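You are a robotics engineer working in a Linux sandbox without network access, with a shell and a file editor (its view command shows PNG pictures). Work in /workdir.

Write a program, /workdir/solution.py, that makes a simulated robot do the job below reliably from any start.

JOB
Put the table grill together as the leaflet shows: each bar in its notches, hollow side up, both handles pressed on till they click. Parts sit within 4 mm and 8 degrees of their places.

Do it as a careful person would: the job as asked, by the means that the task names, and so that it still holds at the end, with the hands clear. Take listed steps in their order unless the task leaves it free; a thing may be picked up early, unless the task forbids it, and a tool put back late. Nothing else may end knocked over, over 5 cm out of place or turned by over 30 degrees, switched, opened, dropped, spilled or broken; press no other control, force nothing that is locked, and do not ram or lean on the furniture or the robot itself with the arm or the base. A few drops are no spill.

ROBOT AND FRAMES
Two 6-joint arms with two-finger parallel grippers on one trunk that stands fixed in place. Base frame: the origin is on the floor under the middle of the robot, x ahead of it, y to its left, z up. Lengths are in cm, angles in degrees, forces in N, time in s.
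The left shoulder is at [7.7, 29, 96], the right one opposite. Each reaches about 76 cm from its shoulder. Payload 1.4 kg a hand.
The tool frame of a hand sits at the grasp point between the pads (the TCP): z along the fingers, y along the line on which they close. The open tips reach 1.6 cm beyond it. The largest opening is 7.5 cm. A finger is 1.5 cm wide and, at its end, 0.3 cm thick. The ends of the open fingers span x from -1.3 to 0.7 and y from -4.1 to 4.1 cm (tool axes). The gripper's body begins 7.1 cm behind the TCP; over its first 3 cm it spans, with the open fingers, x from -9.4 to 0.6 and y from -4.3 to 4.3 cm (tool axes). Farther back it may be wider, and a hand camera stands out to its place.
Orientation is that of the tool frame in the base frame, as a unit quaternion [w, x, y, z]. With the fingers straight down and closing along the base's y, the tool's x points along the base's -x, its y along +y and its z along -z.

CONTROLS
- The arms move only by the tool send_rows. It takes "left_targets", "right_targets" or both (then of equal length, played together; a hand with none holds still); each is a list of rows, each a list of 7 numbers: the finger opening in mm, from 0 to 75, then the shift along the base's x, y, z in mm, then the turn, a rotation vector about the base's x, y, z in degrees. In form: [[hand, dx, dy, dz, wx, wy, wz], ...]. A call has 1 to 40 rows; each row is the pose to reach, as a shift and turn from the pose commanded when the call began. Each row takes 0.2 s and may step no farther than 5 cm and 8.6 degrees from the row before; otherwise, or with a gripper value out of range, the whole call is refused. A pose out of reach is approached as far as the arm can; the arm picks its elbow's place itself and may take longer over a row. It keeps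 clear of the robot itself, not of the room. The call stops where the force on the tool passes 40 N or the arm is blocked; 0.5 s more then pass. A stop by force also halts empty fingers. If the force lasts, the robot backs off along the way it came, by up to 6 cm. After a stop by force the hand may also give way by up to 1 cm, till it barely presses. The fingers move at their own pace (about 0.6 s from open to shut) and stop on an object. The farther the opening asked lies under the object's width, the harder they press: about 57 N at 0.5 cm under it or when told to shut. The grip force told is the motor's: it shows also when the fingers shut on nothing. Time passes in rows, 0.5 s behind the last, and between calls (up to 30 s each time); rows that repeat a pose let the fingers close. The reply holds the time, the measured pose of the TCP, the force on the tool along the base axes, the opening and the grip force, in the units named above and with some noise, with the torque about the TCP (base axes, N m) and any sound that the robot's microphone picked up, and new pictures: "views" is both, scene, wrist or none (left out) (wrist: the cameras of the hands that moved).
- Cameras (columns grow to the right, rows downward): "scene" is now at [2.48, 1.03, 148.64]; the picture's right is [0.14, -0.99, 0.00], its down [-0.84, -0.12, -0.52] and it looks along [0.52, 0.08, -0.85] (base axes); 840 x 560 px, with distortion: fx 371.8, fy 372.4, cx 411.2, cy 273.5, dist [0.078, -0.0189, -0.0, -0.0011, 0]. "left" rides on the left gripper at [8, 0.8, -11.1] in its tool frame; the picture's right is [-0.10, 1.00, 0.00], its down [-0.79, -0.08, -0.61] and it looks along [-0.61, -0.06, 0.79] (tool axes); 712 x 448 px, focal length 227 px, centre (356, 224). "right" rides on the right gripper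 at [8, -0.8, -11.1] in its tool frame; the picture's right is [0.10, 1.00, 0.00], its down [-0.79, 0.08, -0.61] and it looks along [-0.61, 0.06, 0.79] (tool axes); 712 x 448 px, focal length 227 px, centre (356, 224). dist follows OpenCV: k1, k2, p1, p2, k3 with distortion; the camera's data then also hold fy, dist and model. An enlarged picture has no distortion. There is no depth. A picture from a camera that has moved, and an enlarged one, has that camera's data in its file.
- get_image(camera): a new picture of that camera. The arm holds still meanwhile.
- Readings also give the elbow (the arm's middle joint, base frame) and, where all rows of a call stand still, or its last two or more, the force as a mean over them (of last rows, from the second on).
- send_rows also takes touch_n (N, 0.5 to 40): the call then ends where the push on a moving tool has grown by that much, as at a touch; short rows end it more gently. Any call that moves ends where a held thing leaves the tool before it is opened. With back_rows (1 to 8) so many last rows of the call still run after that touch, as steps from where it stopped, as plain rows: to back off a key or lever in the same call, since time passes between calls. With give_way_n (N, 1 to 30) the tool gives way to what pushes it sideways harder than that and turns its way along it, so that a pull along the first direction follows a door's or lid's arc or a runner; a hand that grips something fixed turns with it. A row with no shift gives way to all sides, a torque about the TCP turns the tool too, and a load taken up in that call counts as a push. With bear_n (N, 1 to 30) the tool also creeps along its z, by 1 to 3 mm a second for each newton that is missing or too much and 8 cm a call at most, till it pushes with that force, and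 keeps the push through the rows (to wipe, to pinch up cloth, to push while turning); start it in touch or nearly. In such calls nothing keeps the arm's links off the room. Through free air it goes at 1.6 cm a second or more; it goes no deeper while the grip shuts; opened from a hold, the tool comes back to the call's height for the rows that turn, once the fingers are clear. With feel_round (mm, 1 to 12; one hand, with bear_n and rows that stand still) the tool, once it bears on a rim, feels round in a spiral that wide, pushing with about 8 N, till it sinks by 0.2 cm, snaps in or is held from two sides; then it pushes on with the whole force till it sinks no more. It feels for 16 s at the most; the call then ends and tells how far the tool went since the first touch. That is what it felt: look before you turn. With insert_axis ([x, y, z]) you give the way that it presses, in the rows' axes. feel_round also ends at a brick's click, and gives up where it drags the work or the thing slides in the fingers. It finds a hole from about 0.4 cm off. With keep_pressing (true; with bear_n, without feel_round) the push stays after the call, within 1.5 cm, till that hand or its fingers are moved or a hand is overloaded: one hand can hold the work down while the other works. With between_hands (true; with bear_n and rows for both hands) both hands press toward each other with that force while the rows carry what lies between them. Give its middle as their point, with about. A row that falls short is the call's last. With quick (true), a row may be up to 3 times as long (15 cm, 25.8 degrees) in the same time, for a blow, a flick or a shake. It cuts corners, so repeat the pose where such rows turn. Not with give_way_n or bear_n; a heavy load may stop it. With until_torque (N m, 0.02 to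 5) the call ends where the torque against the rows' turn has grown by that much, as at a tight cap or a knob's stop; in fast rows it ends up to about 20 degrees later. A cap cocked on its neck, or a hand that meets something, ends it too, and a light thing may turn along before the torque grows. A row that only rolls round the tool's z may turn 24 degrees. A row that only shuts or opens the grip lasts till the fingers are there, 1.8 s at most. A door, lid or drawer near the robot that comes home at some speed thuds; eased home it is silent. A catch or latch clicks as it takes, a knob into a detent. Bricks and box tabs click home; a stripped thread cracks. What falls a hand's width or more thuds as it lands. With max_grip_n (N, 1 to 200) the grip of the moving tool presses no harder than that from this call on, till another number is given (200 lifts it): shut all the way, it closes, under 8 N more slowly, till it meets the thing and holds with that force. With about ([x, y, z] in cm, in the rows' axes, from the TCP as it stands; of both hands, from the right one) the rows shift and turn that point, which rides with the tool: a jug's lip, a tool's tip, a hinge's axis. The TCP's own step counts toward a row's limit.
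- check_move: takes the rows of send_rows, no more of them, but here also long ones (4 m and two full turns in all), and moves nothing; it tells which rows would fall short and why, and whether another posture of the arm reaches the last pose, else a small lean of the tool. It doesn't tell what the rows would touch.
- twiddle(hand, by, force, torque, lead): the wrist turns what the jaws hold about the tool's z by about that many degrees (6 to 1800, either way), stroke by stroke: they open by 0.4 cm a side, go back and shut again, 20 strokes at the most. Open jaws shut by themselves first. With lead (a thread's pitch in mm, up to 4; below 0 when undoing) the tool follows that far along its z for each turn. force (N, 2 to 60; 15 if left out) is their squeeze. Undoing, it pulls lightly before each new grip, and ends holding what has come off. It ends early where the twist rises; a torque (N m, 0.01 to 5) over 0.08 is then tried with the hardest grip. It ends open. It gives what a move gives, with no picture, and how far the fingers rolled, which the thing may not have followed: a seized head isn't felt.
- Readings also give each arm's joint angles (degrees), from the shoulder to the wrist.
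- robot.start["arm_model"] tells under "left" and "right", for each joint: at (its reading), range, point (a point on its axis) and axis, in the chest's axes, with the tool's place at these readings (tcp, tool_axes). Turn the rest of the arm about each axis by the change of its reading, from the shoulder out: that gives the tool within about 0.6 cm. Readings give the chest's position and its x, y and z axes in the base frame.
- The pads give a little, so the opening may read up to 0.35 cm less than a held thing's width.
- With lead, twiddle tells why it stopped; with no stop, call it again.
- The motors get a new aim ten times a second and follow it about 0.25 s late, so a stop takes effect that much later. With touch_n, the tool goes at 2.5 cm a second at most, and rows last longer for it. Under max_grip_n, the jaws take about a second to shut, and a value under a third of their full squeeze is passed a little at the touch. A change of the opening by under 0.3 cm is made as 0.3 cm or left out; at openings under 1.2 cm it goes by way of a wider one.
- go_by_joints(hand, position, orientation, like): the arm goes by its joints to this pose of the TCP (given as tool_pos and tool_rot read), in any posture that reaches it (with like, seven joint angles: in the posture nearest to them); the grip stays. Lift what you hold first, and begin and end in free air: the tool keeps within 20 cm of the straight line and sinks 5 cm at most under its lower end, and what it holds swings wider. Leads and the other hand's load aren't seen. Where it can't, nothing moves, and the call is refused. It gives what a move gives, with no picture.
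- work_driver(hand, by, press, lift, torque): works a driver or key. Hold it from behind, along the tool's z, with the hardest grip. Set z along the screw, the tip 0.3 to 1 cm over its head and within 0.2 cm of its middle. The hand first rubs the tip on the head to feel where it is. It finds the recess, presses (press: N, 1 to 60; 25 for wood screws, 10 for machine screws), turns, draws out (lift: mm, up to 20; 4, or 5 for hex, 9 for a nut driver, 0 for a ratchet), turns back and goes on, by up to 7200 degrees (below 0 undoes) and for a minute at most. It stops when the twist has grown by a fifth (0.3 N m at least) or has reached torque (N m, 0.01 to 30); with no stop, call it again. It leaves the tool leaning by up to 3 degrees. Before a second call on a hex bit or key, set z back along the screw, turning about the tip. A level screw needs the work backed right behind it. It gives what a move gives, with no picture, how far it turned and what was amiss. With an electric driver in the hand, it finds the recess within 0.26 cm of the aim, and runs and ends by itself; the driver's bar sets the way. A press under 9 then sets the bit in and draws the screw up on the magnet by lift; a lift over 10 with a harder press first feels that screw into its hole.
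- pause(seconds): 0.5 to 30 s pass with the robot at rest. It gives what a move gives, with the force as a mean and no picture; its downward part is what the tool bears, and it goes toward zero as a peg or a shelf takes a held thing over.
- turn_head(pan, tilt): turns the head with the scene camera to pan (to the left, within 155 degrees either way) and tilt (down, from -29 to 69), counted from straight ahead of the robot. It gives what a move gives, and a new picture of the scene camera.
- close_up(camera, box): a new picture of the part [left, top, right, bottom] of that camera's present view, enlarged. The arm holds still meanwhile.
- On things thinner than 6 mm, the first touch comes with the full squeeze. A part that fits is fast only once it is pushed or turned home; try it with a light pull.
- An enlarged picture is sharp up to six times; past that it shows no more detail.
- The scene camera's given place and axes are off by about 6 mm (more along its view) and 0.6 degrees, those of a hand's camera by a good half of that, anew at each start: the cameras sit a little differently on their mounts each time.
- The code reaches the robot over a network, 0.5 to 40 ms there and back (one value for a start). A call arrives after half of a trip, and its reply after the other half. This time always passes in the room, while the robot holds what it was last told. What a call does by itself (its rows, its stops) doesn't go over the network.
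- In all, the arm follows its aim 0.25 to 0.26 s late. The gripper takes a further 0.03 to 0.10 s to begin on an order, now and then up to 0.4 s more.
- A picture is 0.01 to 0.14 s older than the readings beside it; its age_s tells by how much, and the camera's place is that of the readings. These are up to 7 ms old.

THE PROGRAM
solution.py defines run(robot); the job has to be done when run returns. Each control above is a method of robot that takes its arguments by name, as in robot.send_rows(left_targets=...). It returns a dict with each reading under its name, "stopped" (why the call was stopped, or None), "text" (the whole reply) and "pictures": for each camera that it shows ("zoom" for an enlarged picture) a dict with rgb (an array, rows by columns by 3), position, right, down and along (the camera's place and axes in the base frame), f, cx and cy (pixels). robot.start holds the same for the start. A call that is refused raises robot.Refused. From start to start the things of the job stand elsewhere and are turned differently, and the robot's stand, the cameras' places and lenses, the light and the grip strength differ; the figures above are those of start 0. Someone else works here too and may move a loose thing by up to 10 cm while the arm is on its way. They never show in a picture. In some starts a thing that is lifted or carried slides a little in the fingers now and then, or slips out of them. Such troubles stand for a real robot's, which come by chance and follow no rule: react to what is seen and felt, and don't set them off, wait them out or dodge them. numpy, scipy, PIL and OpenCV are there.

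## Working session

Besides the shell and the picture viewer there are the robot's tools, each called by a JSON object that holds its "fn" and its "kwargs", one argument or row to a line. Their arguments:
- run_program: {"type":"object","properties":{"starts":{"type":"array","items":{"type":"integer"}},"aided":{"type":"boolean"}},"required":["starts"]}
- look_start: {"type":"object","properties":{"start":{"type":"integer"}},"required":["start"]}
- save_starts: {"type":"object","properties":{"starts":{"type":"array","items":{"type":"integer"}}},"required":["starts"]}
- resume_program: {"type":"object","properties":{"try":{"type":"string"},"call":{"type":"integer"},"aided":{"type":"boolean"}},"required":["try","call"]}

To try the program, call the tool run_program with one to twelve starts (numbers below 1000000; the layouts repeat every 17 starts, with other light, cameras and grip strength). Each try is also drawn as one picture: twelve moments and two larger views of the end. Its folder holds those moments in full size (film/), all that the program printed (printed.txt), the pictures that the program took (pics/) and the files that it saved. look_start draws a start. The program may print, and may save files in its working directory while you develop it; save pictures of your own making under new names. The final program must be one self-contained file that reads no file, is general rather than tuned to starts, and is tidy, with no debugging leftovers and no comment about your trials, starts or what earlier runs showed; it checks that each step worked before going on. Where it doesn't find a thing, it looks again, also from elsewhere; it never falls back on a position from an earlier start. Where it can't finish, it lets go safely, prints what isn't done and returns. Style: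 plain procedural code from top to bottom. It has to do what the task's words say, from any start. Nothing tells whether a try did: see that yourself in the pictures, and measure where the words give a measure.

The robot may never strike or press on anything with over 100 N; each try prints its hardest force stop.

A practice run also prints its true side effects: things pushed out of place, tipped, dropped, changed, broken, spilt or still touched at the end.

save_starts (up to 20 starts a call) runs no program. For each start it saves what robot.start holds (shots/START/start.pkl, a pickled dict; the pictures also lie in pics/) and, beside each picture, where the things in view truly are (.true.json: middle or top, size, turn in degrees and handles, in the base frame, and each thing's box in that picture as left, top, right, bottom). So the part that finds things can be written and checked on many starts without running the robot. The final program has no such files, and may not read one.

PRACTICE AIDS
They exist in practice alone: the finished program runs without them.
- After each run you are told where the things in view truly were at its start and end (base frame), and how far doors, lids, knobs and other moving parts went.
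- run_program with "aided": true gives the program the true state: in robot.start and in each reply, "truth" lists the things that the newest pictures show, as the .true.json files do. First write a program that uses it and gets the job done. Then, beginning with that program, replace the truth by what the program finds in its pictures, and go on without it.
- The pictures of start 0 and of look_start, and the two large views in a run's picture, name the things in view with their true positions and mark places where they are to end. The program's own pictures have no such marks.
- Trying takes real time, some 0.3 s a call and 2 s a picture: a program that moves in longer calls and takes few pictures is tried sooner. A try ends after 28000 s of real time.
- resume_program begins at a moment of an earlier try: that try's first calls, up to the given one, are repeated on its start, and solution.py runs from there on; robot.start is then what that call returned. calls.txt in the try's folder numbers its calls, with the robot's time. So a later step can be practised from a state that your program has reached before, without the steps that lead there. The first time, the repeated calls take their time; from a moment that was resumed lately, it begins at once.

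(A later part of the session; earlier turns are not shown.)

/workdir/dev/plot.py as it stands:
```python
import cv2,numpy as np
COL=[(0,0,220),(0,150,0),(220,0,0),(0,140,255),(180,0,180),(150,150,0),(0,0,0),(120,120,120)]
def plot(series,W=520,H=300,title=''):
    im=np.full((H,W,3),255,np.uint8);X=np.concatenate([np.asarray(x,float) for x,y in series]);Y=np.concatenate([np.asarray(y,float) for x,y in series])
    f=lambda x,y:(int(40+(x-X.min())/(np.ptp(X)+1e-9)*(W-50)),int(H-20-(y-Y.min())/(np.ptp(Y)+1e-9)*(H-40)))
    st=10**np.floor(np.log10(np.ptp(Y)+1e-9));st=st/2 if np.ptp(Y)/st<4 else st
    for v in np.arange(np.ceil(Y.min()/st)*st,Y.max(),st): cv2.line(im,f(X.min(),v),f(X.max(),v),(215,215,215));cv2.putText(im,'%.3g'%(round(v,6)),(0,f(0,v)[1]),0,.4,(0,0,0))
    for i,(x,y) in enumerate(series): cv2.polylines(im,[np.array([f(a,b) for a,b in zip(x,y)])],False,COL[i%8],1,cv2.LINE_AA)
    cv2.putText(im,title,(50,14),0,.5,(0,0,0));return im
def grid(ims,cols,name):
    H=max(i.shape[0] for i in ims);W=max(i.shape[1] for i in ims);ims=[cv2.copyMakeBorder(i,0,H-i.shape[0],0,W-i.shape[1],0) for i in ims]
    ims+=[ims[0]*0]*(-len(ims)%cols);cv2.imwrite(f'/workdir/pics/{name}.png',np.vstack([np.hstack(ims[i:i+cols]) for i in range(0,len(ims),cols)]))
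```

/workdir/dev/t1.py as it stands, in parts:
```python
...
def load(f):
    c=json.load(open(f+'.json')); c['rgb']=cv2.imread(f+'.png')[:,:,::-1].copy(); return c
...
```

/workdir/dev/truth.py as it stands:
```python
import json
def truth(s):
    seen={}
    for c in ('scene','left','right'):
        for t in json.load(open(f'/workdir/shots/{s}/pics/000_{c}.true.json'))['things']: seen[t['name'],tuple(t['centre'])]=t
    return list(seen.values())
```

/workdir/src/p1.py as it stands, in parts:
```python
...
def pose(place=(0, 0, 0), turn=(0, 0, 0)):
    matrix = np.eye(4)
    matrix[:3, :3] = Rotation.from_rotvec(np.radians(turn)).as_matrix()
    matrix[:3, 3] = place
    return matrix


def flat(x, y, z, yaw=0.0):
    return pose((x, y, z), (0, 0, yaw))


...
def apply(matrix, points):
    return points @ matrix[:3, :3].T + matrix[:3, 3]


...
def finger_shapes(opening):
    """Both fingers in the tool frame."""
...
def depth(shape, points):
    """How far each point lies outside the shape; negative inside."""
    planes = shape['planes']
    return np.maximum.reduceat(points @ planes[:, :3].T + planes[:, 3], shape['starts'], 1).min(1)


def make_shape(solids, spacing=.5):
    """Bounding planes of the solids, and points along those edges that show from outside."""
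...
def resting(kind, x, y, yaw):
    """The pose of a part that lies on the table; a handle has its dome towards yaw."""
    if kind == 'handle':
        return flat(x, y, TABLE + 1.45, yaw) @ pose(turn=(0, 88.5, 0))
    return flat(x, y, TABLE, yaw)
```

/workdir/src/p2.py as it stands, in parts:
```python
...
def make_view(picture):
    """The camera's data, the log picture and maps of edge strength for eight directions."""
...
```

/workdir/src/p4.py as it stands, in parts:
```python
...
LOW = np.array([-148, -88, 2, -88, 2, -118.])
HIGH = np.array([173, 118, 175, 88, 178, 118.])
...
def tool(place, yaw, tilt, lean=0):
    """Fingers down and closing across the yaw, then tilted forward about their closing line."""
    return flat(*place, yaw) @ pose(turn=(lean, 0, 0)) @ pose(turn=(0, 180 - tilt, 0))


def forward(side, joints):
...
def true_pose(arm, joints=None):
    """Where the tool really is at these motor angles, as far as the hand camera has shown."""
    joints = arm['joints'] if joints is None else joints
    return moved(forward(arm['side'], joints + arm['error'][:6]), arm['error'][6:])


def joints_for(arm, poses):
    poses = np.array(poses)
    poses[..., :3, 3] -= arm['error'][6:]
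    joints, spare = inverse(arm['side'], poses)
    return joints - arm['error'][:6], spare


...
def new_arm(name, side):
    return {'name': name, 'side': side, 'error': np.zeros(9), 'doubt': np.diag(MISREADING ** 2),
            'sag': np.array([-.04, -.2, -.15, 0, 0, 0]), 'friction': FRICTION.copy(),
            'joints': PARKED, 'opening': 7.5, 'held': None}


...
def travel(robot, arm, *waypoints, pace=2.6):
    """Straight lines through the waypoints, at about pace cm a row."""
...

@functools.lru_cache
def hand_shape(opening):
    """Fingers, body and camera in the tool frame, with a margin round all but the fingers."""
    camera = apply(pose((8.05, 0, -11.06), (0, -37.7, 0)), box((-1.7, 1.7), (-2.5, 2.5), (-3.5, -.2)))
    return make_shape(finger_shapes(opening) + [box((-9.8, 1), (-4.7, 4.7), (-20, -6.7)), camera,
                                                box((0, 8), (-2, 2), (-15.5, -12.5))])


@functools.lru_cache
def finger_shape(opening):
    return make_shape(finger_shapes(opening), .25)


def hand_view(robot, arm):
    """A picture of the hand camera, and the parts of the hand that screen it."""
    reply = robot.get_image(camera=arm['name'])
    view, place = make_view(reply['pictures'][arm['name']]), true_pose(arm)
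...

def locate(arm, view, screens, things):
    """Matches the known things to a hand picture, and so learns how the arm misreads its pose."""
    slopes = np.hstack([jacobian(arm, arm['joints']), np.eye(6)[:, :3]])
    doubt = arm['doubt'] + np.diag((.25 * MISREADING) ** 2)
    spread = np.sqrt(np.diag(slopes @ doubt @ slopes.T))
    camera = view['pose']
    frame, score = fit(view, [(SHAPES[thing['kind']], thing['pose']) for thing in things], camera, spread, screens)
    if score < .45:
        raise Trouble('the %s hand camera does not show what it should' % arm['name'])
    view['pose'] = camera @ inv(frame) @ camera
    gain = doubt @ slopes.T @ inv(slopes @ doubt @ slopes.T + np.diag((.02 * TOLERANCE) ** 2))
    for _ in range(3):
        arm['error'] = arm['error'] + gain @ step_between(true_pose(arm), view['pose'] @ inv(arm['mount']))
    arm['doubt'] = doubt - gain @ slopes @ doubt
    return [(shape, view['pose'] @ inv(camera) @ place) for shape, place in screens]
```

```bash
cd /workdir/src && python3 - <<'E'
s=open('p4.py').read()
a=s.index("@functools.lru_cache\ndef hand_shape");b=s.index("def locate(")
s=s[:a]+'''@functools.lru_cache
def hand_shape(opening):
    """Fingers, body and camera in the tool frame, with a margin round all but the fingers."""
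    camera = apply(pose((8.05, 0, -11.06), (0, -37.7, 0)), box((-1.6, 1.6), (-2.5, 2.5), (-3.4, -.2)))
    return make_shape(finger_shapes(opening) + [box((-9.7, .9), (-4.6, 4.6), (-20, -6.8)), camera,
                                                box((0, 8), (-2, 2), (-15.5, -12.5))], 5)


def hand_view(robot, arm):
    """A picture of the hand camera, and the parts of the hand that screen it."""
    view, place = make_view(robot.get_image(camera=arm['name'])['pictures'][arm['name']]), true_pose(arm)
    view['pose'] = place @ arm['mount']
    return view, [(hand_shape(round(arm['gap'], 1)), place)]


'''+s[b:]
s+='''def calibrate(robot, world, arm):
    """Finds the hand camera's place from the outline of the fingers, and the arm's from the table."""
    arm['opening'] = 7.5
    grill = world['things'][0]['pose']
    travel(robot, arm, tool((44, grill[1, 3] / 2 + 12 * arm['side'], TABLE + 22), -10 * arm['side'], 15), pace=3.2)
    reply = robot.get_image(camera=arm['name'])
    view, place = make_view(reply['pictures'][arm['name']]), forward(arm['side'], arm['joints'])
    fingers = make_shape(finger_shapes(arm['gap']), .15)
    body = make_shape([box((-9.4, 1), (-8, 8), (-10, -4.5))], 5)
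    frame, score = fit(view, [(fingers, place)], view['pose'], (.3, .3, .3, .2, .2, .2), [(body, place)],
                       outline_only=True)
    arm['mount'] = inv(place) @ view['pose'] @ (inv(frame) @ view['pose'] if score > .5 else np.eye(4))
    view['pose'] = true_pose(arm) @ arm['mount']
    locate(arm, view, [(hand_shape(7.5), true_pose(arm))], world['things'])


'''
open('p4.py','w').write(s)
E
cat > p5.py <<'E'
# ---------------------------------------------------------------- choosing hands, grasps and stopovers

# Where the parts belong, in the grill's frame and in the leaflet's order.
SLOTS = ([('pan', flat(0, 0, 4.0)), ('grate', flat(0, 0, 6.25)), ('cup', flat(-10.3, 0, 3.0)),
          ('gutter', flat(-9.36, 0, 7.12))] + [('bar', flat(0, y, 9.08)) for y in NOTCHES]
         + [('handle', flat(0, y, 9.7)) for y in (-14.33, 14.33)])

# Where a part waits on its way in, from its slot.
HOVERS = {'pan': [(-.3, 0, 7.9), (0, 0, 2.8)], 'grate': [(0, 0, 5.8), (0, 0, 4.8)],
          'cup': [(-1.6, 0, 2.4), (0, 0, 1.2)], 'gutter': [(-1.6, 0, 2.4), (0, 0, 1.3)],
          'bar': [(0, 0, 3.2), (0, 0, 1.9)], 'handle': [(0, 0, 3.6), (0, 0, 2.4)]}


def grasp(kind, place, yaw, tilt, opening, width, cost=0.0):
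    """A grasp, given for the part as it rests on the table, and kept in the part's frame."""
    return {'pose': inv(resting(kind, 0, 0, 0)) @ tool(np.add(place, (0, 0, TABLE)), yaw, tilt),
            'opening': opening, 'width': width, 'cost': cost}


GRASPS = {
    'pan': [grasp('pan', (-.4, 0, 2.1), 0, tilt, 7, 5) for tilt in range(30, 50, 2)],
    'grate': ([grasp('grate', (-.4, 0, 2.2), 0, tilt, 7, 4.76) for tilt in range(30, 52, 3)]
              + [grasp('grate', (0, -1, 2.2), 90, tilt, 3, .82) for tilt in range(30, 52, 3)]),
    'cup': [grasp('cup', (-.3, 0, 2.7), 0, tilt, 5.6, 3.94) for tilt in range(10, 50, 6)],
    'gutter': [grasp('gutter', (-1.14, y, 2.1), 90, tilt, 1.5, 0, .08 * abs(y))
               for y in (-4, -2, 0, 2, 4) for tilt in range(-30, 40, 10)]
              + [grasp('gutter', (-1.14, y, 2.1), -90, tilt, 1.5, 0, .08 * abs(y))
                 for y in (-4, -2, 0, 2, 4) for tilt in range(-30, 40, 10)],
    'bar': [grasp('bar', (-x, 0, 2.25), 0, tilt, 3, 2, .03 * x * x)
            for x in (.4, 2, 3.5, 5) for tilt in (10, 20, 30, 38, 44, 50)],
    'handle': [grasp('handle', (-.3, 0, 2.05), yaw, tilt, 4.4, 2.8) for yaw in (0, 180) for tilt in range(-30, 31, 5)],
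}


def twins(kind, place):
    """The turns about its own axis that leave a part at this place looking the same."""
    step = 180 if kind not in ('cup', 'handle') else 10 if abs(place[2, 2]) > .7 else 360
    return np.array([flat(0, 0, 0, yaw) for yaw in range(0, 360, step)])


def solid_points(world, without=()):
    return np.vstack([world['obstacles']] + [apply(thing['pose'], SHAPES[thing['kind']]['points'])
                                             for thing in world['things'] if not any(thing is t for t in without)])


def gap_to(shape, place, points):
    """The distance from the shape at this place to the nearest of the points, up to 2 cm."""
    local, corners = apply(inv(place), points), np.vstack(shape['solids'])
    near = ((local > corners.min(0) - 2) & (local < corners.max(0) + 2)).all(1)
    return depth(shape, local[near]).min(initial=2)


def barrier(margin, least, scale):
    return np.where(margin > least, (scale / np.maximum(margin, least)) ** 2, np.inf)


def reach_cost(arm, poses, rise):
    """Grows as tool poses, or the poses this much higher, come near the limits of the arm."""
    raised = poses.copy()
    raised[..., 2, 3] += rise
    joints, spare = joints_for(arm, np.array([poses, raised]))
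    margin = np.minimum(joints - LOW, np.minimum(HIGH, (75, *HIGH[1:])) - joints).min((0, -1))
    return barrier(spare.min(0), .3, 1.5) + barrier(margin, 3, 7)


def room_cost(place, opening, points):
    """Grows as the hand, on its way down to this pose, comes near the table or the points."""
    hand = hand_shape(opening)
    points = points[norm(points - place[:3, 3], axis=1) < 25]
    over_table = apply(place, np.vstack(hand['solids'][4:]))[:, 2].min() - TABLE
    return barrier(min(over_table, gap_to(hand, place, np.vstack([points - (0, 0, up) for up in (0, 2.5, 5)]))), .12, .4)


def grasp_costs(arm, kind, place, rise, points=None, wanted=True):
    """For each grasp of a part at this place: the cost, and the best of the tool poses that give it."""
    poses = place @ twins(kind, place)[:, None] @ np.array([option['pose'] for option in GRASPS[kind]])
    costs = np.where(wanted & (poses[..., 2, 2] < -.1), reach_cost(arm, poses, rise), np.inf)
    if points is not None:
        for index, option in enumerate(GRASPS[kind]):
            for twin in np.argsort(costs[:, index]):
                if costs[twin, index] < min(costs[:, index].min() + 1e-9, np.inf) or costs[twin, index] < 1.5:
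                    pass
        for twin, index in np.argwhere(np.isfinite(costs)):
            costs[twin, index] += room_cost(poses[twin, index], GRASPS[kind][index]['opening'], points)
    best, each = costs.argmin(0), np.arange(costs.shape[1])
    return costs[best, each] + [option['cost'] / 2 for option in GRASPS[kind]], poses[best, each]


def rests_on_rim(kind, place):
    """Whether a pan or grate at this place in the grill's frame lies firmly on the rim."""
    points = SHAPES['grill']['points']
    points = apply(inv(place), points[points[:, 2] > RIM - .01])[:, :2]
    points = points[(abs(points) < SHAPES[kind]['points'][:, :2].max(0) - .9).all(1)]
    return len(points) > 5 and ConvexHull(points, qhull_options='QJ').equations[:, 2].max() < -1.6


@functools.lru_cache
def rim_spots(kind):
    spots = [flat(x, y, RIM, yaw) for x in range(-6, 1, 2) for y in range(-10, 11, 2) for yaw in range(-80, 91, 10)]
    return [spot for spot in spots if rests_on_rim(kind, spot)]


def on_table(world, place, margin):
    cells = np.int32((apply(place, box(margin[:1] * 2, margin[1:], (0,)))[:, :2] - GRID[0, 0]) / CELL)
    return (cells >= 0).all() and (cells < GRID.shape[:2]).all() and world['table'][tuple(cells.T)].all()


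def stopovers(world, thing):
    """Places where a part could be laid down for a while."""
    kind, grill = thing['kind'], world['things'][0]['pose']
    if kind in ('pan', 'grate'):
        return [grill @ spot for spot in rim_spots(kind)]
    yaws = {'cup': [0], 'handle': range(0, 360, 30)}.get(kind, range(0, 180, 20))
    return [resting(kind, x, y, yaw) for x in range(28, 62, 3) for y in range(-36, 45, 3) for yaw in yaws]


def is_free(world, kind, spot, points):
    """Whether a part can lie at this stopover: on the rim, or well on the table and clear of all else."""
    if spot[2, 3] > TABLE + 5:
        return True
    cells = np.int32((apply(spot, SHAPES[kind]['points'])[:, :2] - GRID[0, 0]) / CELL)
    if (cells < 0).any() or not world['table'][tuple(cells.T)].all():
        return False
    return gap_to(SHAPES[kind], spot, np.column_stack([points[:, :2], np.full(len(points), TABLE + 1)])) > 1.5


def plan_move(world, thing, goal, keep_clear=np.zeros((0, 3))):
    """The next leg for a part: straight to the goal, or to a stopover from where the goal is easier.

    With no goal, to any stopover. Gives the cost of the whole way, the arm, the grasp, and
    the tool's poses for taking and for leaving the part; the last item tells a stopover."""
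    kind, arms, points = thing['kind'], world['arms'], solid_points(world, [thing])
    rise = HOVERS[kind][0][2]
    take, take_poses = map(np.array, zip(*[grasp_costs(arm, kind, thing['pose'], 4, points) for arm in arms]))

    def leg(cost, leave, leave_poses, stopover):
        a, g = np.unravel_index((take + leave).argmin(), take.shape)
        return {'cost': take[a, g] + leave[a, g] + cost, 'arm': arms[a], 'grasp': GRASPS[kind][g],
                'take': take_poses[a, g], 'leave': leave_poses[a, g], 'stopover': stopover}

    def onward(costs):
        return 0 if goal is None else (costs + seat).min() + 2

    best = {'cost': np.inf}
    if goal is not None:
        seat, seat_poses = map(np.array, zip(*[grasp_costs(arm, kind, goal, rise, points) for arm in arms]))
        best = leg(0, seat, seat_poses, False)
    if best['cost'] < 3 or not np.isfinite(take.min()):
        return best
    spots = stopovers(world, thing)
    rough = [np.array([grasp_costs(arm, kind, spot, 3)[0] for arm in arms]) for spot in spots]
    bounds = [(take + costs).min() + onward(costs) for costs in rough]
    tried = 0
    for index in np.argsort(bounds):
        if bounds[index] >= best['cost'] or tried == 25:
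            break
        if is_free(world, kind, spots[index], np.vstack([points, keep_clear])):
            tried += 1
            costs, poses = map(np.array, zip(*[grasp_costs(arm, kind, spots[index], 3, points) for arm in arms]))
            best = min(best, leg(onward(costs), costs, poses, True), key=lambda item: item['cost'])
    return best


E
python3 - <<'E'
s=open('/workdir/src/p5.py').read()
a=s.index("        for index, option in enumerate(GRASPS[kind]):\n            for twin");b=s.index("        for twin, index in np.argwhere")
s=s[:a]+s[b:]
s=s.replace(", points=None, wanted=True):",", points=None):").replace("wanted & (poses[..., 2, 2] < -.1)","poses[..., 2, 2] < -.1")
a=s.index("def on_table(");b=s.index("def stopovers(");s=s[:a]+s[b:]
open('/workdir/src/p5.py','w').write(s)
E
cd ../dev && cat > t4.py <<'E'
exec(open('/workdir/dev/t1.py').read().split("if __name__")[0])
for f in('p4','p5'):exec(open(f'/workdir/src/{f}.py').read())
ALL=pickle.load(open('worlds.pkl','rb'))
def desc(T):
    y,l,p=Rotation.from_matrix(T[:3,:3]).as_euler('ZXY',degrees=True);return '%d/%d'%(round(y),round(180-p%360))
def mk(s):
    th,O,tb=ALL[s];return dict(things=[dict(t) for t in th],obstacles=O,table=tb,arms=[new_arm('left',1),new_arm('right',-1)])
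if __name__=='__main__':
  for s in map(int,sys.argv[1:]):
    w=mk(s);G=w['things'][0]['pose'];out=[];t0=time.time()
    for kind in list(COUNTS)[1:]:
        ts=sorted([t for t in w['things'] if t['kind']==kind],key=lambda t:t['pose'][1,3]);sl=[p for k,p in SLOTS if k==kind]
        for t,p in zip(ts,sl):
            txt=kind[:2]+':'
            for n in range(3):
                L=plan_move(w,t,G@p)
                if not np.isfinite(L['cost']): txt+='FAIL';break
                txt+='%s%.1f'%(L['arm']['name'][0].upper(),L['cost'])+('(%s>%s)'%(desc(L['take']),desc(L['leave'])) if kind in('pan','grate') else '');t['pose']=L['leave']@inv(L['grasp']['pose'])
                if not L['stopover']:break
            t['pose']=G@p;out.append(txt)
    print(s,G[:2,3].round(),*out,round(time.time()-t0),'s',flush=True)
E
python3 t2.py $(seq 0 16) | cut -c1-40 | paste -sd'|' && timeout 500 python3 t4.py 0 1 3
```

```text
0 13 [] 0.29 [] 9751 4.2|1 13 [] 0.23 [] 10557 4.0|2 13 [] 0.33 [] 7221 3.7|3 13 [] 0.28 [] 9344 3.6|4 13 [] 0.27 [] 7232 3.5|5 13 [] 0.25 [] 9498 3.5|6 13 [] 0.18 [] 9560 3.4|7 13 [] 0.15 [] 10674 3.3|8 13 [] 0.24 [] 12499 3.3|9 13 [] 0.16 [] 12302 3.3|10 13 [] 0.35 [] 7717 3.3|11 13 [] 0.16 [] 8572 3.4|12 13 [] 0.26 [] 12206 3.4|13 13 [] 0.15 [] 9001 3.5|14 13 [] 0.33 [] 11167 3.3|15 13 [] 0.17 [] 9854 3.3|16 13 [] 0.22 [] 12698 3.2
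0 [58.  4.] pa:L0.3(-4/40>0/40) gr:R2.6(-31/42>50/42)L0.3(-40/51>0/51) cu:R0.7 gu:L0.3 ba:FAIL ba:R1.3 ba:R1.4 ba:L1.0 ba:L1.0 ba:FAIL ha:R2.1 ha:L0.5 6 s
1 [58. 11.] pa:L0.2(5/38>2/38) gr:R2.7(22/42>22/42)L0.3(22/51>2/51) cu:L0.7 gu:L0.3 ba:FAIL ba:L1.4 ba:L1.2 ba:L1.0 ba:L0.9 ba:FAIL ha:L2.5R0.3 ha:L0.4 9 s
3 [63. -5.] pa:L3.1(-2/42>0/42)R0.6(0/46>0/46) gr:R0.6(-35/51>0/51) cu:R0.7 gu:R0.5 ba:FAIL ba:R1.1 ba:R1.2 ba:R1.8 ba:L1.6 ba:FAIL ha:R2.5R0.4 ha:L1.2 8 s
```

```bash
cd /workdir/src && python3 - <<'E'
s=open('p5.py').read()
s=s.replace("""            'opening': opening, 'width': width, 'cost': cost}""","""            'opening': opening, 'width': width, 'release': 2.6 if kind == 'bar' else opening,
            'cost': cost + .004 * max(tilt - 36, 0) ** 2}""")
s=s.replace("(-x, 0, 2.25), 0, tilt, 3, 2,","(-x, 0, 2.45), 0, tilt, 3.1, 2,")
s=s.replace("def grasp_costs(arm, kind, place, rise, points=None):","def grasp_costs(arm, kind, place, rise, points=None, fingers='opening'):")
s=s.replace("GRASPS[kind][index]['opening'], points)","GRASPS[kind][index][fingers], points)")
s=s.replace("grasp_costs(arm, kind, goal, rise, points)","grasp_costs(arm, kind, goal, rise, points, 'release')")
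open('p5.py','w').write(s)
E
cd ../dev; (python3 t4.py 0 1 2 3 4 5 6 7 8 > /tmp/a.txt &  python3 t4.py 9 10 11 12 13 14 15 16 > /tmp/b.txt; wait); cat /tmp/a.txt /tmp/b.txt
```

```text
0 [58.  4.] pa:L0.4(-4/38>0/38) gr:R3.0(-31/42>40/42)L0.5(-50/39>0/39) cu:R0.8 gu:L0.3 ba:R6.6 ba:R1.0 ba:R1.2 ba:L0.6 ba:L0.5 ba:L6.4 ha:R2.1 ha:L0.5 7 s
1 [58. 11.] pa:L0.2(5/36>2/36) gr:R2.9(22/39>12/39)L0.5(12/39>2/39) cu:L0.7 gu:L0.3 ba:R9.1L6.7 ba:L1.0 ba:L0.7 ba:L0.6 ba:L0.5 ba:L6.4 ha:L2.5R0.3 ha:L0.4 14 s
2 [67.  4.] pa:L7.8(14/40>-1/40)L5.3(-1/48>-1/48) gr:FAIL cu:L0.8 gu:L4.9L2.7 ba:R7.8 ba:R2.3 ba:L2.2 ba:L1.7 ba:L1.3 ba:L6.8 ha:L2.6R0.4 ha:L0.4 12 s
3 [63. -5.] pa:L3.6(-2/42>0/42)R0.9(0/44>0/44) gr:R1.3(-35/48>0/48) cu:R0.7 gu:R0.5 ba:R6.5 ba:R0.8 ba:R1.0 ba:R1.7 ba:L1.5 ba:L7.0 ha:R2.5R0.4 ha:L1.2 8 s
4 [64. 15.] pa:L2.0(-12/48>3/48) gr:R24.1(23/51>33/51)L0.7(-57/42>3/42) cu:L0.7 gu:L0.4 ba:R9.5L7.3 ba:L1.1 ba:L0.8 ba:L0.6 ba:L0.9 ba:L6.5 ha:L1.2 ha:L0.4 8 s
5 [63. -0.] pa:L5.0(-6/38>1/38)R2.7(1/48>1/48) gr:FAIL cu:R0.8 gu:L1.2 ba:R6.7 ba:R1.3 ba:R1.3 ba:L1.4 ba:L1.1 ba:L6.7 ha:R2.5R0.3 ha:L1.9 8 s
6 [61.  0.] pa:L1.2(-1/44>-3/44) gr:FAIL cu:R0.8 gu:R0.6 ba:R6.5 ba:R0.8 ba:R1.1 ba:L1.1 ba:L0.8 ba:L6.5 ha:R2.0 ha:L2.5L0.3 9 s
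7 [58. -5.] pa:L2.7(-1/38>0/38)R0.4(0/38>0/38) gr:R3.6(-17/45>-10/45)R0.5(80/39>0/39) cu:R0.7 gu:R0.3 ba:R6.5 ba:R0.5 ba:R0.6 ba:R1.1 ba:L0.9 ba:L6.5 ha:R2.5R0.3 ha:L1.3 10 s
8 [58.  9.] pa:L0.2(-5/36>1/36) gr:R2.8(18/42>11/42)L0.4(11/39>1/39) cu:R0.9 gu:L0.3 ba:R7.3 ba:R1.3 ba:L0.7 ba:L0.6 ba:L0.5 ba:L6.4 ha:L2.5R0.3 ha:L0.5 8 s
9 [58.  4.] pa:L0.3(11/38>0/38) gr:R3.1(7/42>50/42)L0.5(-40/39>0/39) cu:L0.7 gu:L0.4 ba:R6.5 ba:R0.8 ba:L1.1 ba:L1.4 ba:L0.6 ba:L6.5 ha:L2.5R0.3 ha:L2.5L0.3 15 s
10 [63. -3.] pa:L3.8(-1/40>-1/40)R1.3(-1/46>-1/46) gr:FAIL cu:R0.7 gu:R0.8 ba:R6.5 ba:R1.1 ba:R1.1 ba:L2.2 ba:L1.3 ba:L6.8 ha:R1.2 ha:L2.5L0.3 9 s
11 [62.  6.] pa:L0.6(1/40>0/40) gr:R3.4(-4/42>0/42)L0.7(0/42>0/42) cu:L0.7 gu:L0.4 ba:R6.9 ba:R1.4 ba:L1.3 ba:L0.8 ba:L1.1 ba:L6.5 ha:L2.6R0.4 ha:L2.9 9 s
12 [59.  3.] pa:L0.5(-4/40>-4/40) gr:R3.2(10/42>-4/42)L0.6(-4/42>-4/42) cu:R0.8 gu:L0.4 ba:R7.0 ba:R0.9 ba:R1.3 ba:L0.7 ba:L0.6 ba:L6.5 ha:R0.7 ha:L1.9 7 s
13 [63. -0.] pa:L5.0(7/40>0/40)R2.6(0/48>0/48) gr:FAIL cu:R0.8 gu:R1.2 ba:R6.6 ba:R1.2 ba:R1.4 ba:L1.4 ba:L1.1 ba:L6.6 ha:R2.5R0.3 ha:L0.3 8 s
14 [63. 13.] pa:L1.0(-3/42>0/42) gr:FAIL cu:L0.7 gu:L0.4 ba:R9.1 ba:R3.2L0.9 ba:L0.8 ba:L0.7 ba:L0.5 ba:L6.4 ha:R2.5R0.3 ha:L0.6 12 s
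15 [60.  4.] pa:L0.4(1/40>0/40) gr:R3.1(2/42>50/42)L0.6(-40/42>0/42) cu:L0.7 gu:L0.4 ba:R6.6 ba:R1.1 ba:L1.2 ba:L0.7 ba:L0.6 ba:L6.5 ha:R0.5 ha:L1.0 8 s
16 [58.  9.] pa:L0.2(-7/38>1/38) gr:R2.9(34/42>41/42)L0.4(-49/39>1/39) cu:L0.7 gu:L0.3 ba:R6.7 ba:L1.1 ba:L0.7 ba:L0.7 ba:L0.6 ba:L6.4 ha:R1.4 ha:L0.4 7 s
```

```bash
cd /workdir; ls; wc -l src/*.py; cat src/p1.py
```

```text
dev
pics
runs
shots
solution.py
src
start0
  198 src/p1.py
  147 src/p2.py
  154 src/p3.py
  220 src/p4.py
  155 src/p5.py
  874 total
"""Assembles the table grill: ash pan, coal grate, grease cup, gutter, six bars, two handles.

The head camera finds the parts. The hand cameras match edge models of them to
guide each grasp and each placing. Lengths are in cm, angles in degrees, and a
pose is a 4 x 4 matrix in the base frame.
"""
import functools
import itertools

import cv2
import numpy as np
from numpy.linalg import inv, norm
from scipy.spatial import ConvexHull
from scipy.spatial.transform import Rotation

TABLE = 74.0
RANDOM = np.random.default_rng(0)


class Trouble(Exception):
    """A step did not go as planned."""


# ---------------------------------------------------------------- poses

def pose(place=(0, 0, 0), turn=(0, 0, 0)):
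    matrix = np.eye(4)
    matrix[:3, :3] = Rotation.from_rotvec(np.radians(turn)).as_matrix()
    matrix[:3, 3] = place
    return matrix


def flat(x, y, z, yaw=0.0):
    return pose((x, y, z), (0, 0, yaw))


def yaw_of(matrix):
    return np.degrees(np.arctan2(matrix[1, 0], matrix[0, 0]))


def moved(matrix, step):
    """The pose shifted by step[:3] and turned about its own origin by step[3:]."""
    result = pose(turn=step[3:] if len(step) > 3 else (0, 0, 0)) @ matrix
    result[:3, 3] = matrix[:3, 3] + step[:3]
    return result


def step_between(start, end):
    turn = Rotation.from_matrix(end[:3, :3] @ start[:3, :3].T).as_rotvec()
    return np.r_[end[:3, 3] - start[:3, 3], np.degrees(turn)]


def apply(matrix, points):
    return points @ matrix[:3, :3].T + matrix[:3, 3]


# ---------------------------------------------------------------- shapes, as lists of convex solids

def box(xs, ys, zs):
    return np.array(list(itertools.product(xs, ys, zs)), float)


def prism(xs, outline):
    return np.array([(x, y, z) for x in xs for y, z in outline], float)


def rod(x, y, profile, sides=24):
    angles = np.arange(sides) * 2 * np.pi / sides
    return np.array([(x + r * np.cos(a), y + r * np.sin(a), z) for r, z in profile for a in angles])


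def ring(x, y, radii, zs, sides=24, arc=(0, 360)):
    """Pieces of a round wall; each overlaps the next, so that the outside counts as smooth."""
    angles = np.radians(arc[0] + np.arange(sides + 2) * (arc[1] - arc[0]) / sides)
    return [np.array([(x + r * np.cos(a), y + r * np.sin(a), z)
                      for r, count in zip(radii, (2, 3)) for z in zs for a in angles[i:i + count]])
            for i in range(sides)]


def tray(half_x, half_y, height, wall, corner):
    x, y = half_x - corner, half_y - corner
    solids = [box((-x, x), (-half_y, half_y), (0, .2)), box((-half_x, half_x), (-y, y), (0, .2))]
    for k in (1, -1):
        solids += [box((k * (half_x - wall), k * half_x), (-y, y), (0, height)),
                   box((-x, x), (k * (half_y - wall), k * half_y), (0, height))]
    for i, (cx, cy) in enumerate([(x, y), (-x, y), (-x, -y), (x, -y)]):
        solids += ring(cx, cy, (corner - wall, corner), (0, height), 4, (90 * i, 90 * i + 90))
    return solids


NOTCHES = (np.arange(6) - 2.5) * 3.6
RIM = 10.5


def grill_shape():
    """The origin is on the table under the middle of the body; the cup holder points to -x."""
    solids = [box((-7.9, 7.9), (-11.2, 11.2), (3.5, 4.0)), box((-12.8, -7.9), (-2.6, 2.6), (2.6, 3.0)),
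              box((-7.95, -7.8), (3.4, 9.03), (4.5, 5.9))] + ring(-10.3, 0, (2.2, 2.38), (3.0, 3.7))
    for k in (1, -1):
        wall = (k * 7.52, k * 7.9)
        solids += [box((-7.9, 7.9), (k * 10.82, k * 11.2), (3.5, RIM)),
                   box(wall, (-11.2, 11.2), (3.5, 9.42)),
                   box((-7.52, 7.52), (k * 9.0, k * 10.82), (4.0, 6.25)),
                   box((k * 6.05, k * 7.4), (-4.9, 4.9), (4.0, 4.7)),
                   box((-1.7, 1.7), (k * 11.2, k * 16), (7.0, 7.4)),
                   rod(0, k * 14.33, [(.4, 7.4), (.4, 9.2), (.25, 9.4)], 16),
                   box((-11.1, -7.9), (k * 9.02, k * 11.1), (6.8, 7.12)),
                   box((-11.1, -10.83), (k * 9.02, k * 11.1), (6.8, 7.94)),
                   box((-11.1, -7.9), (k * 10.78, k * 11.1), (6.8, 7.94))]
        solids += [prism(wall, [(y, 9.42), (y + 1.08, RIM), (y + 2.52, RIM), (y + 3.6, 9.42)])
                   for y in NOTCHES[:-1]]
        for j in (1, -1):
            solids += [prism(wall, [(j * 9, 9.42), (j * 10.08, RIM), (j * 11.2, RIM), (j * 11.2, 9.42)]),
                       rod(j * 6.2, k * 9.5, [(.8, 0), (.8, .4)], 16),
                       box((j * 5.6, j * 6.8), (k * 8.9, k * 10.1), (.4, 3.5))]
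    return solids


def grate_shape():
    return ([box((k * 6.1, k * 7.1), (-10.4, 10.4), (0, .33)) for k in (1, -1)]
            + [box((-6.1, 6.1), (y - .4, y + .4), (0, .33)) for y in range(-10, 11, 2)]
            + [box((-.41, .41), (-2.38, 2.38), (.33, 2.3))])


def bar_shape():
    solids = []
    for k in (1, -1):
        solids += [prism((-9.5, 9.5), [(k * .79, 2.12), (k, 2.12), (k, 1.31), (k * .79, 1.4)]),
                   prism((-9.5, 9.5), [(k, 1.31), (k * .79, 1.4), (0, .66), (0, .34)])]
        solids += [prism((j * 6.95, j * 7.26), [(0, 0), (k, 0), (k, 1.31), (0, .34)]) for j in (1, -1)]
    return solids


def finger_shapes(opening):
    """Both fingers in the tool frame."""
    tip = [(x, y, z) for x, z in ((.62, 1.42), (-.67, 1.59), (-1.15, .6)) for y in (0, .2)]
    middle = box((.62, -3.07), (0, .84), (-1.7,))
    root = box((.62, -5.6), (0, 2.48), (-5.4,))
    return [(solid + (0, opening / 2 + .06, 0)) * (1, k, 1)
            for k in (1, -1) for solid in (np.vstack([tip, middle]), np.vstack([middle, root]))]


def depth(shape, points):
    """How far each point lies outside the shape; negative inside."""
    planes = shape['planes']
    return np.maximum.reduceat(points @ planes[:, :3].T + planes[:, 3], shape['starts'], 1).min(1)


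def make_shape(solids, spacing=.5):
    """Bounding planes of the solids, and points along those edges that show from outside."""
    planes, starts, rows = [], [], []
    for corners in solids:
        hull = ConvexHull(corners)
        faces = hull.equations
        starts.append(len(planes))
        planes += list(faces[np.unique(faces.round(4), axis=0, return_index=True)[1]])
        for face, (triangle, neighbours) in enumerate(zip(hull.simplices, hull.neighbors)):
            for k, other in enumerate(neighbours):
                if other > face and faces[face, :3] @ faces[other, :3] < .9999:
                    a, b = corners[np.delete(triangle, k)]
                    count = max(1, round(norm(b - a) / spacing))
                    rows += [np.r_[a + (b - a) * (i + .5) / count, (b - a) / norm(b - a),
                                   faces[face, :3], faces[other, :3]] for i in range(count)]
    rows = np.array(sorted(rows, key=lambda row: -row[6:9] @ row[9:]))
    rows = rows[np.unique(rows[:, :3].round(2), axis=0, return_index=True)[1]]
    shape = {'solids': solids, 'planes': np.array(planes), 'starts': np.array(starts)}
    points, along, normal, normal2 = np.split(rows, 4, axis=1)
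    across = np.cross(along, normal)
    filled = sum(depth(shape, points + .03 * (np.cos(a) * normal + np.sin(a) * across)) < 1e-6
                 for a in (np.arange(24) + .5) * np.pi / 12)
    smooth = (normal * normal2).sum(1) > .9
    keep = np.where(smooth, filled <= 12, (abs(filled - 12) > 1) & (filled < 24))
    shape.update(points=points[keep], along=along[keep], normal=normal[keep], normal2=normal2[keep],
                 smooth=smooth[keep], radius=norm(points, axis=1).max())
    return shape


# A handle has its origin at its middle and its bore towards -z; all others at their underside.
SHAPES = {
    'grill': make_shape(grill_shape()),
    'pan': make_shape(tray(5.75, 8.7, 1.8, .14, .65) + [box((-.27, .27), (-2.5, 2.5), (.2, 2.15))]),
    'grate': make_shape(grate_shape()),
    'cup': make_shape(ring(0, 0, (1.8, 1.97), (0, 3.5)) + [rod(0, 0, [(1.97, 0), (1.97, .2)])], .3),
    'gutter': make_shape(tray(1.2, 10.5, 1.6, .11, .3), .4),
    'bar': make_shape(bar_shape(), .4),
    'handle': make_shape([rod(0, 0, [(1.4, -2.3), (1.4, -.2)]), rod(0, 0, [(.5, -2.35), (.5, -2.2)], 12),
                          rod(0, 0, [(1.4, -.2), (1.49, 1.3), (1.3, 2.02), (.01, 2.3)])], .25),
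}
COUNTS = {'grill': 1, 'pan': 1, 'grate': 1, 'cup': 1, 'gutter': 1, 'bar': 6, 'handle': 2}


def resting(kind, x, y, yaw):
    """The pose of a part that lies on the table; a handle has its dome towards yaw."""
    if kind == 'handle':
        return flat(x, y, TABLE + 1.45, yaw) @ pose(turn=(0, 88.5, 0))
    return flat(x, y, TABLE, yaw)
```

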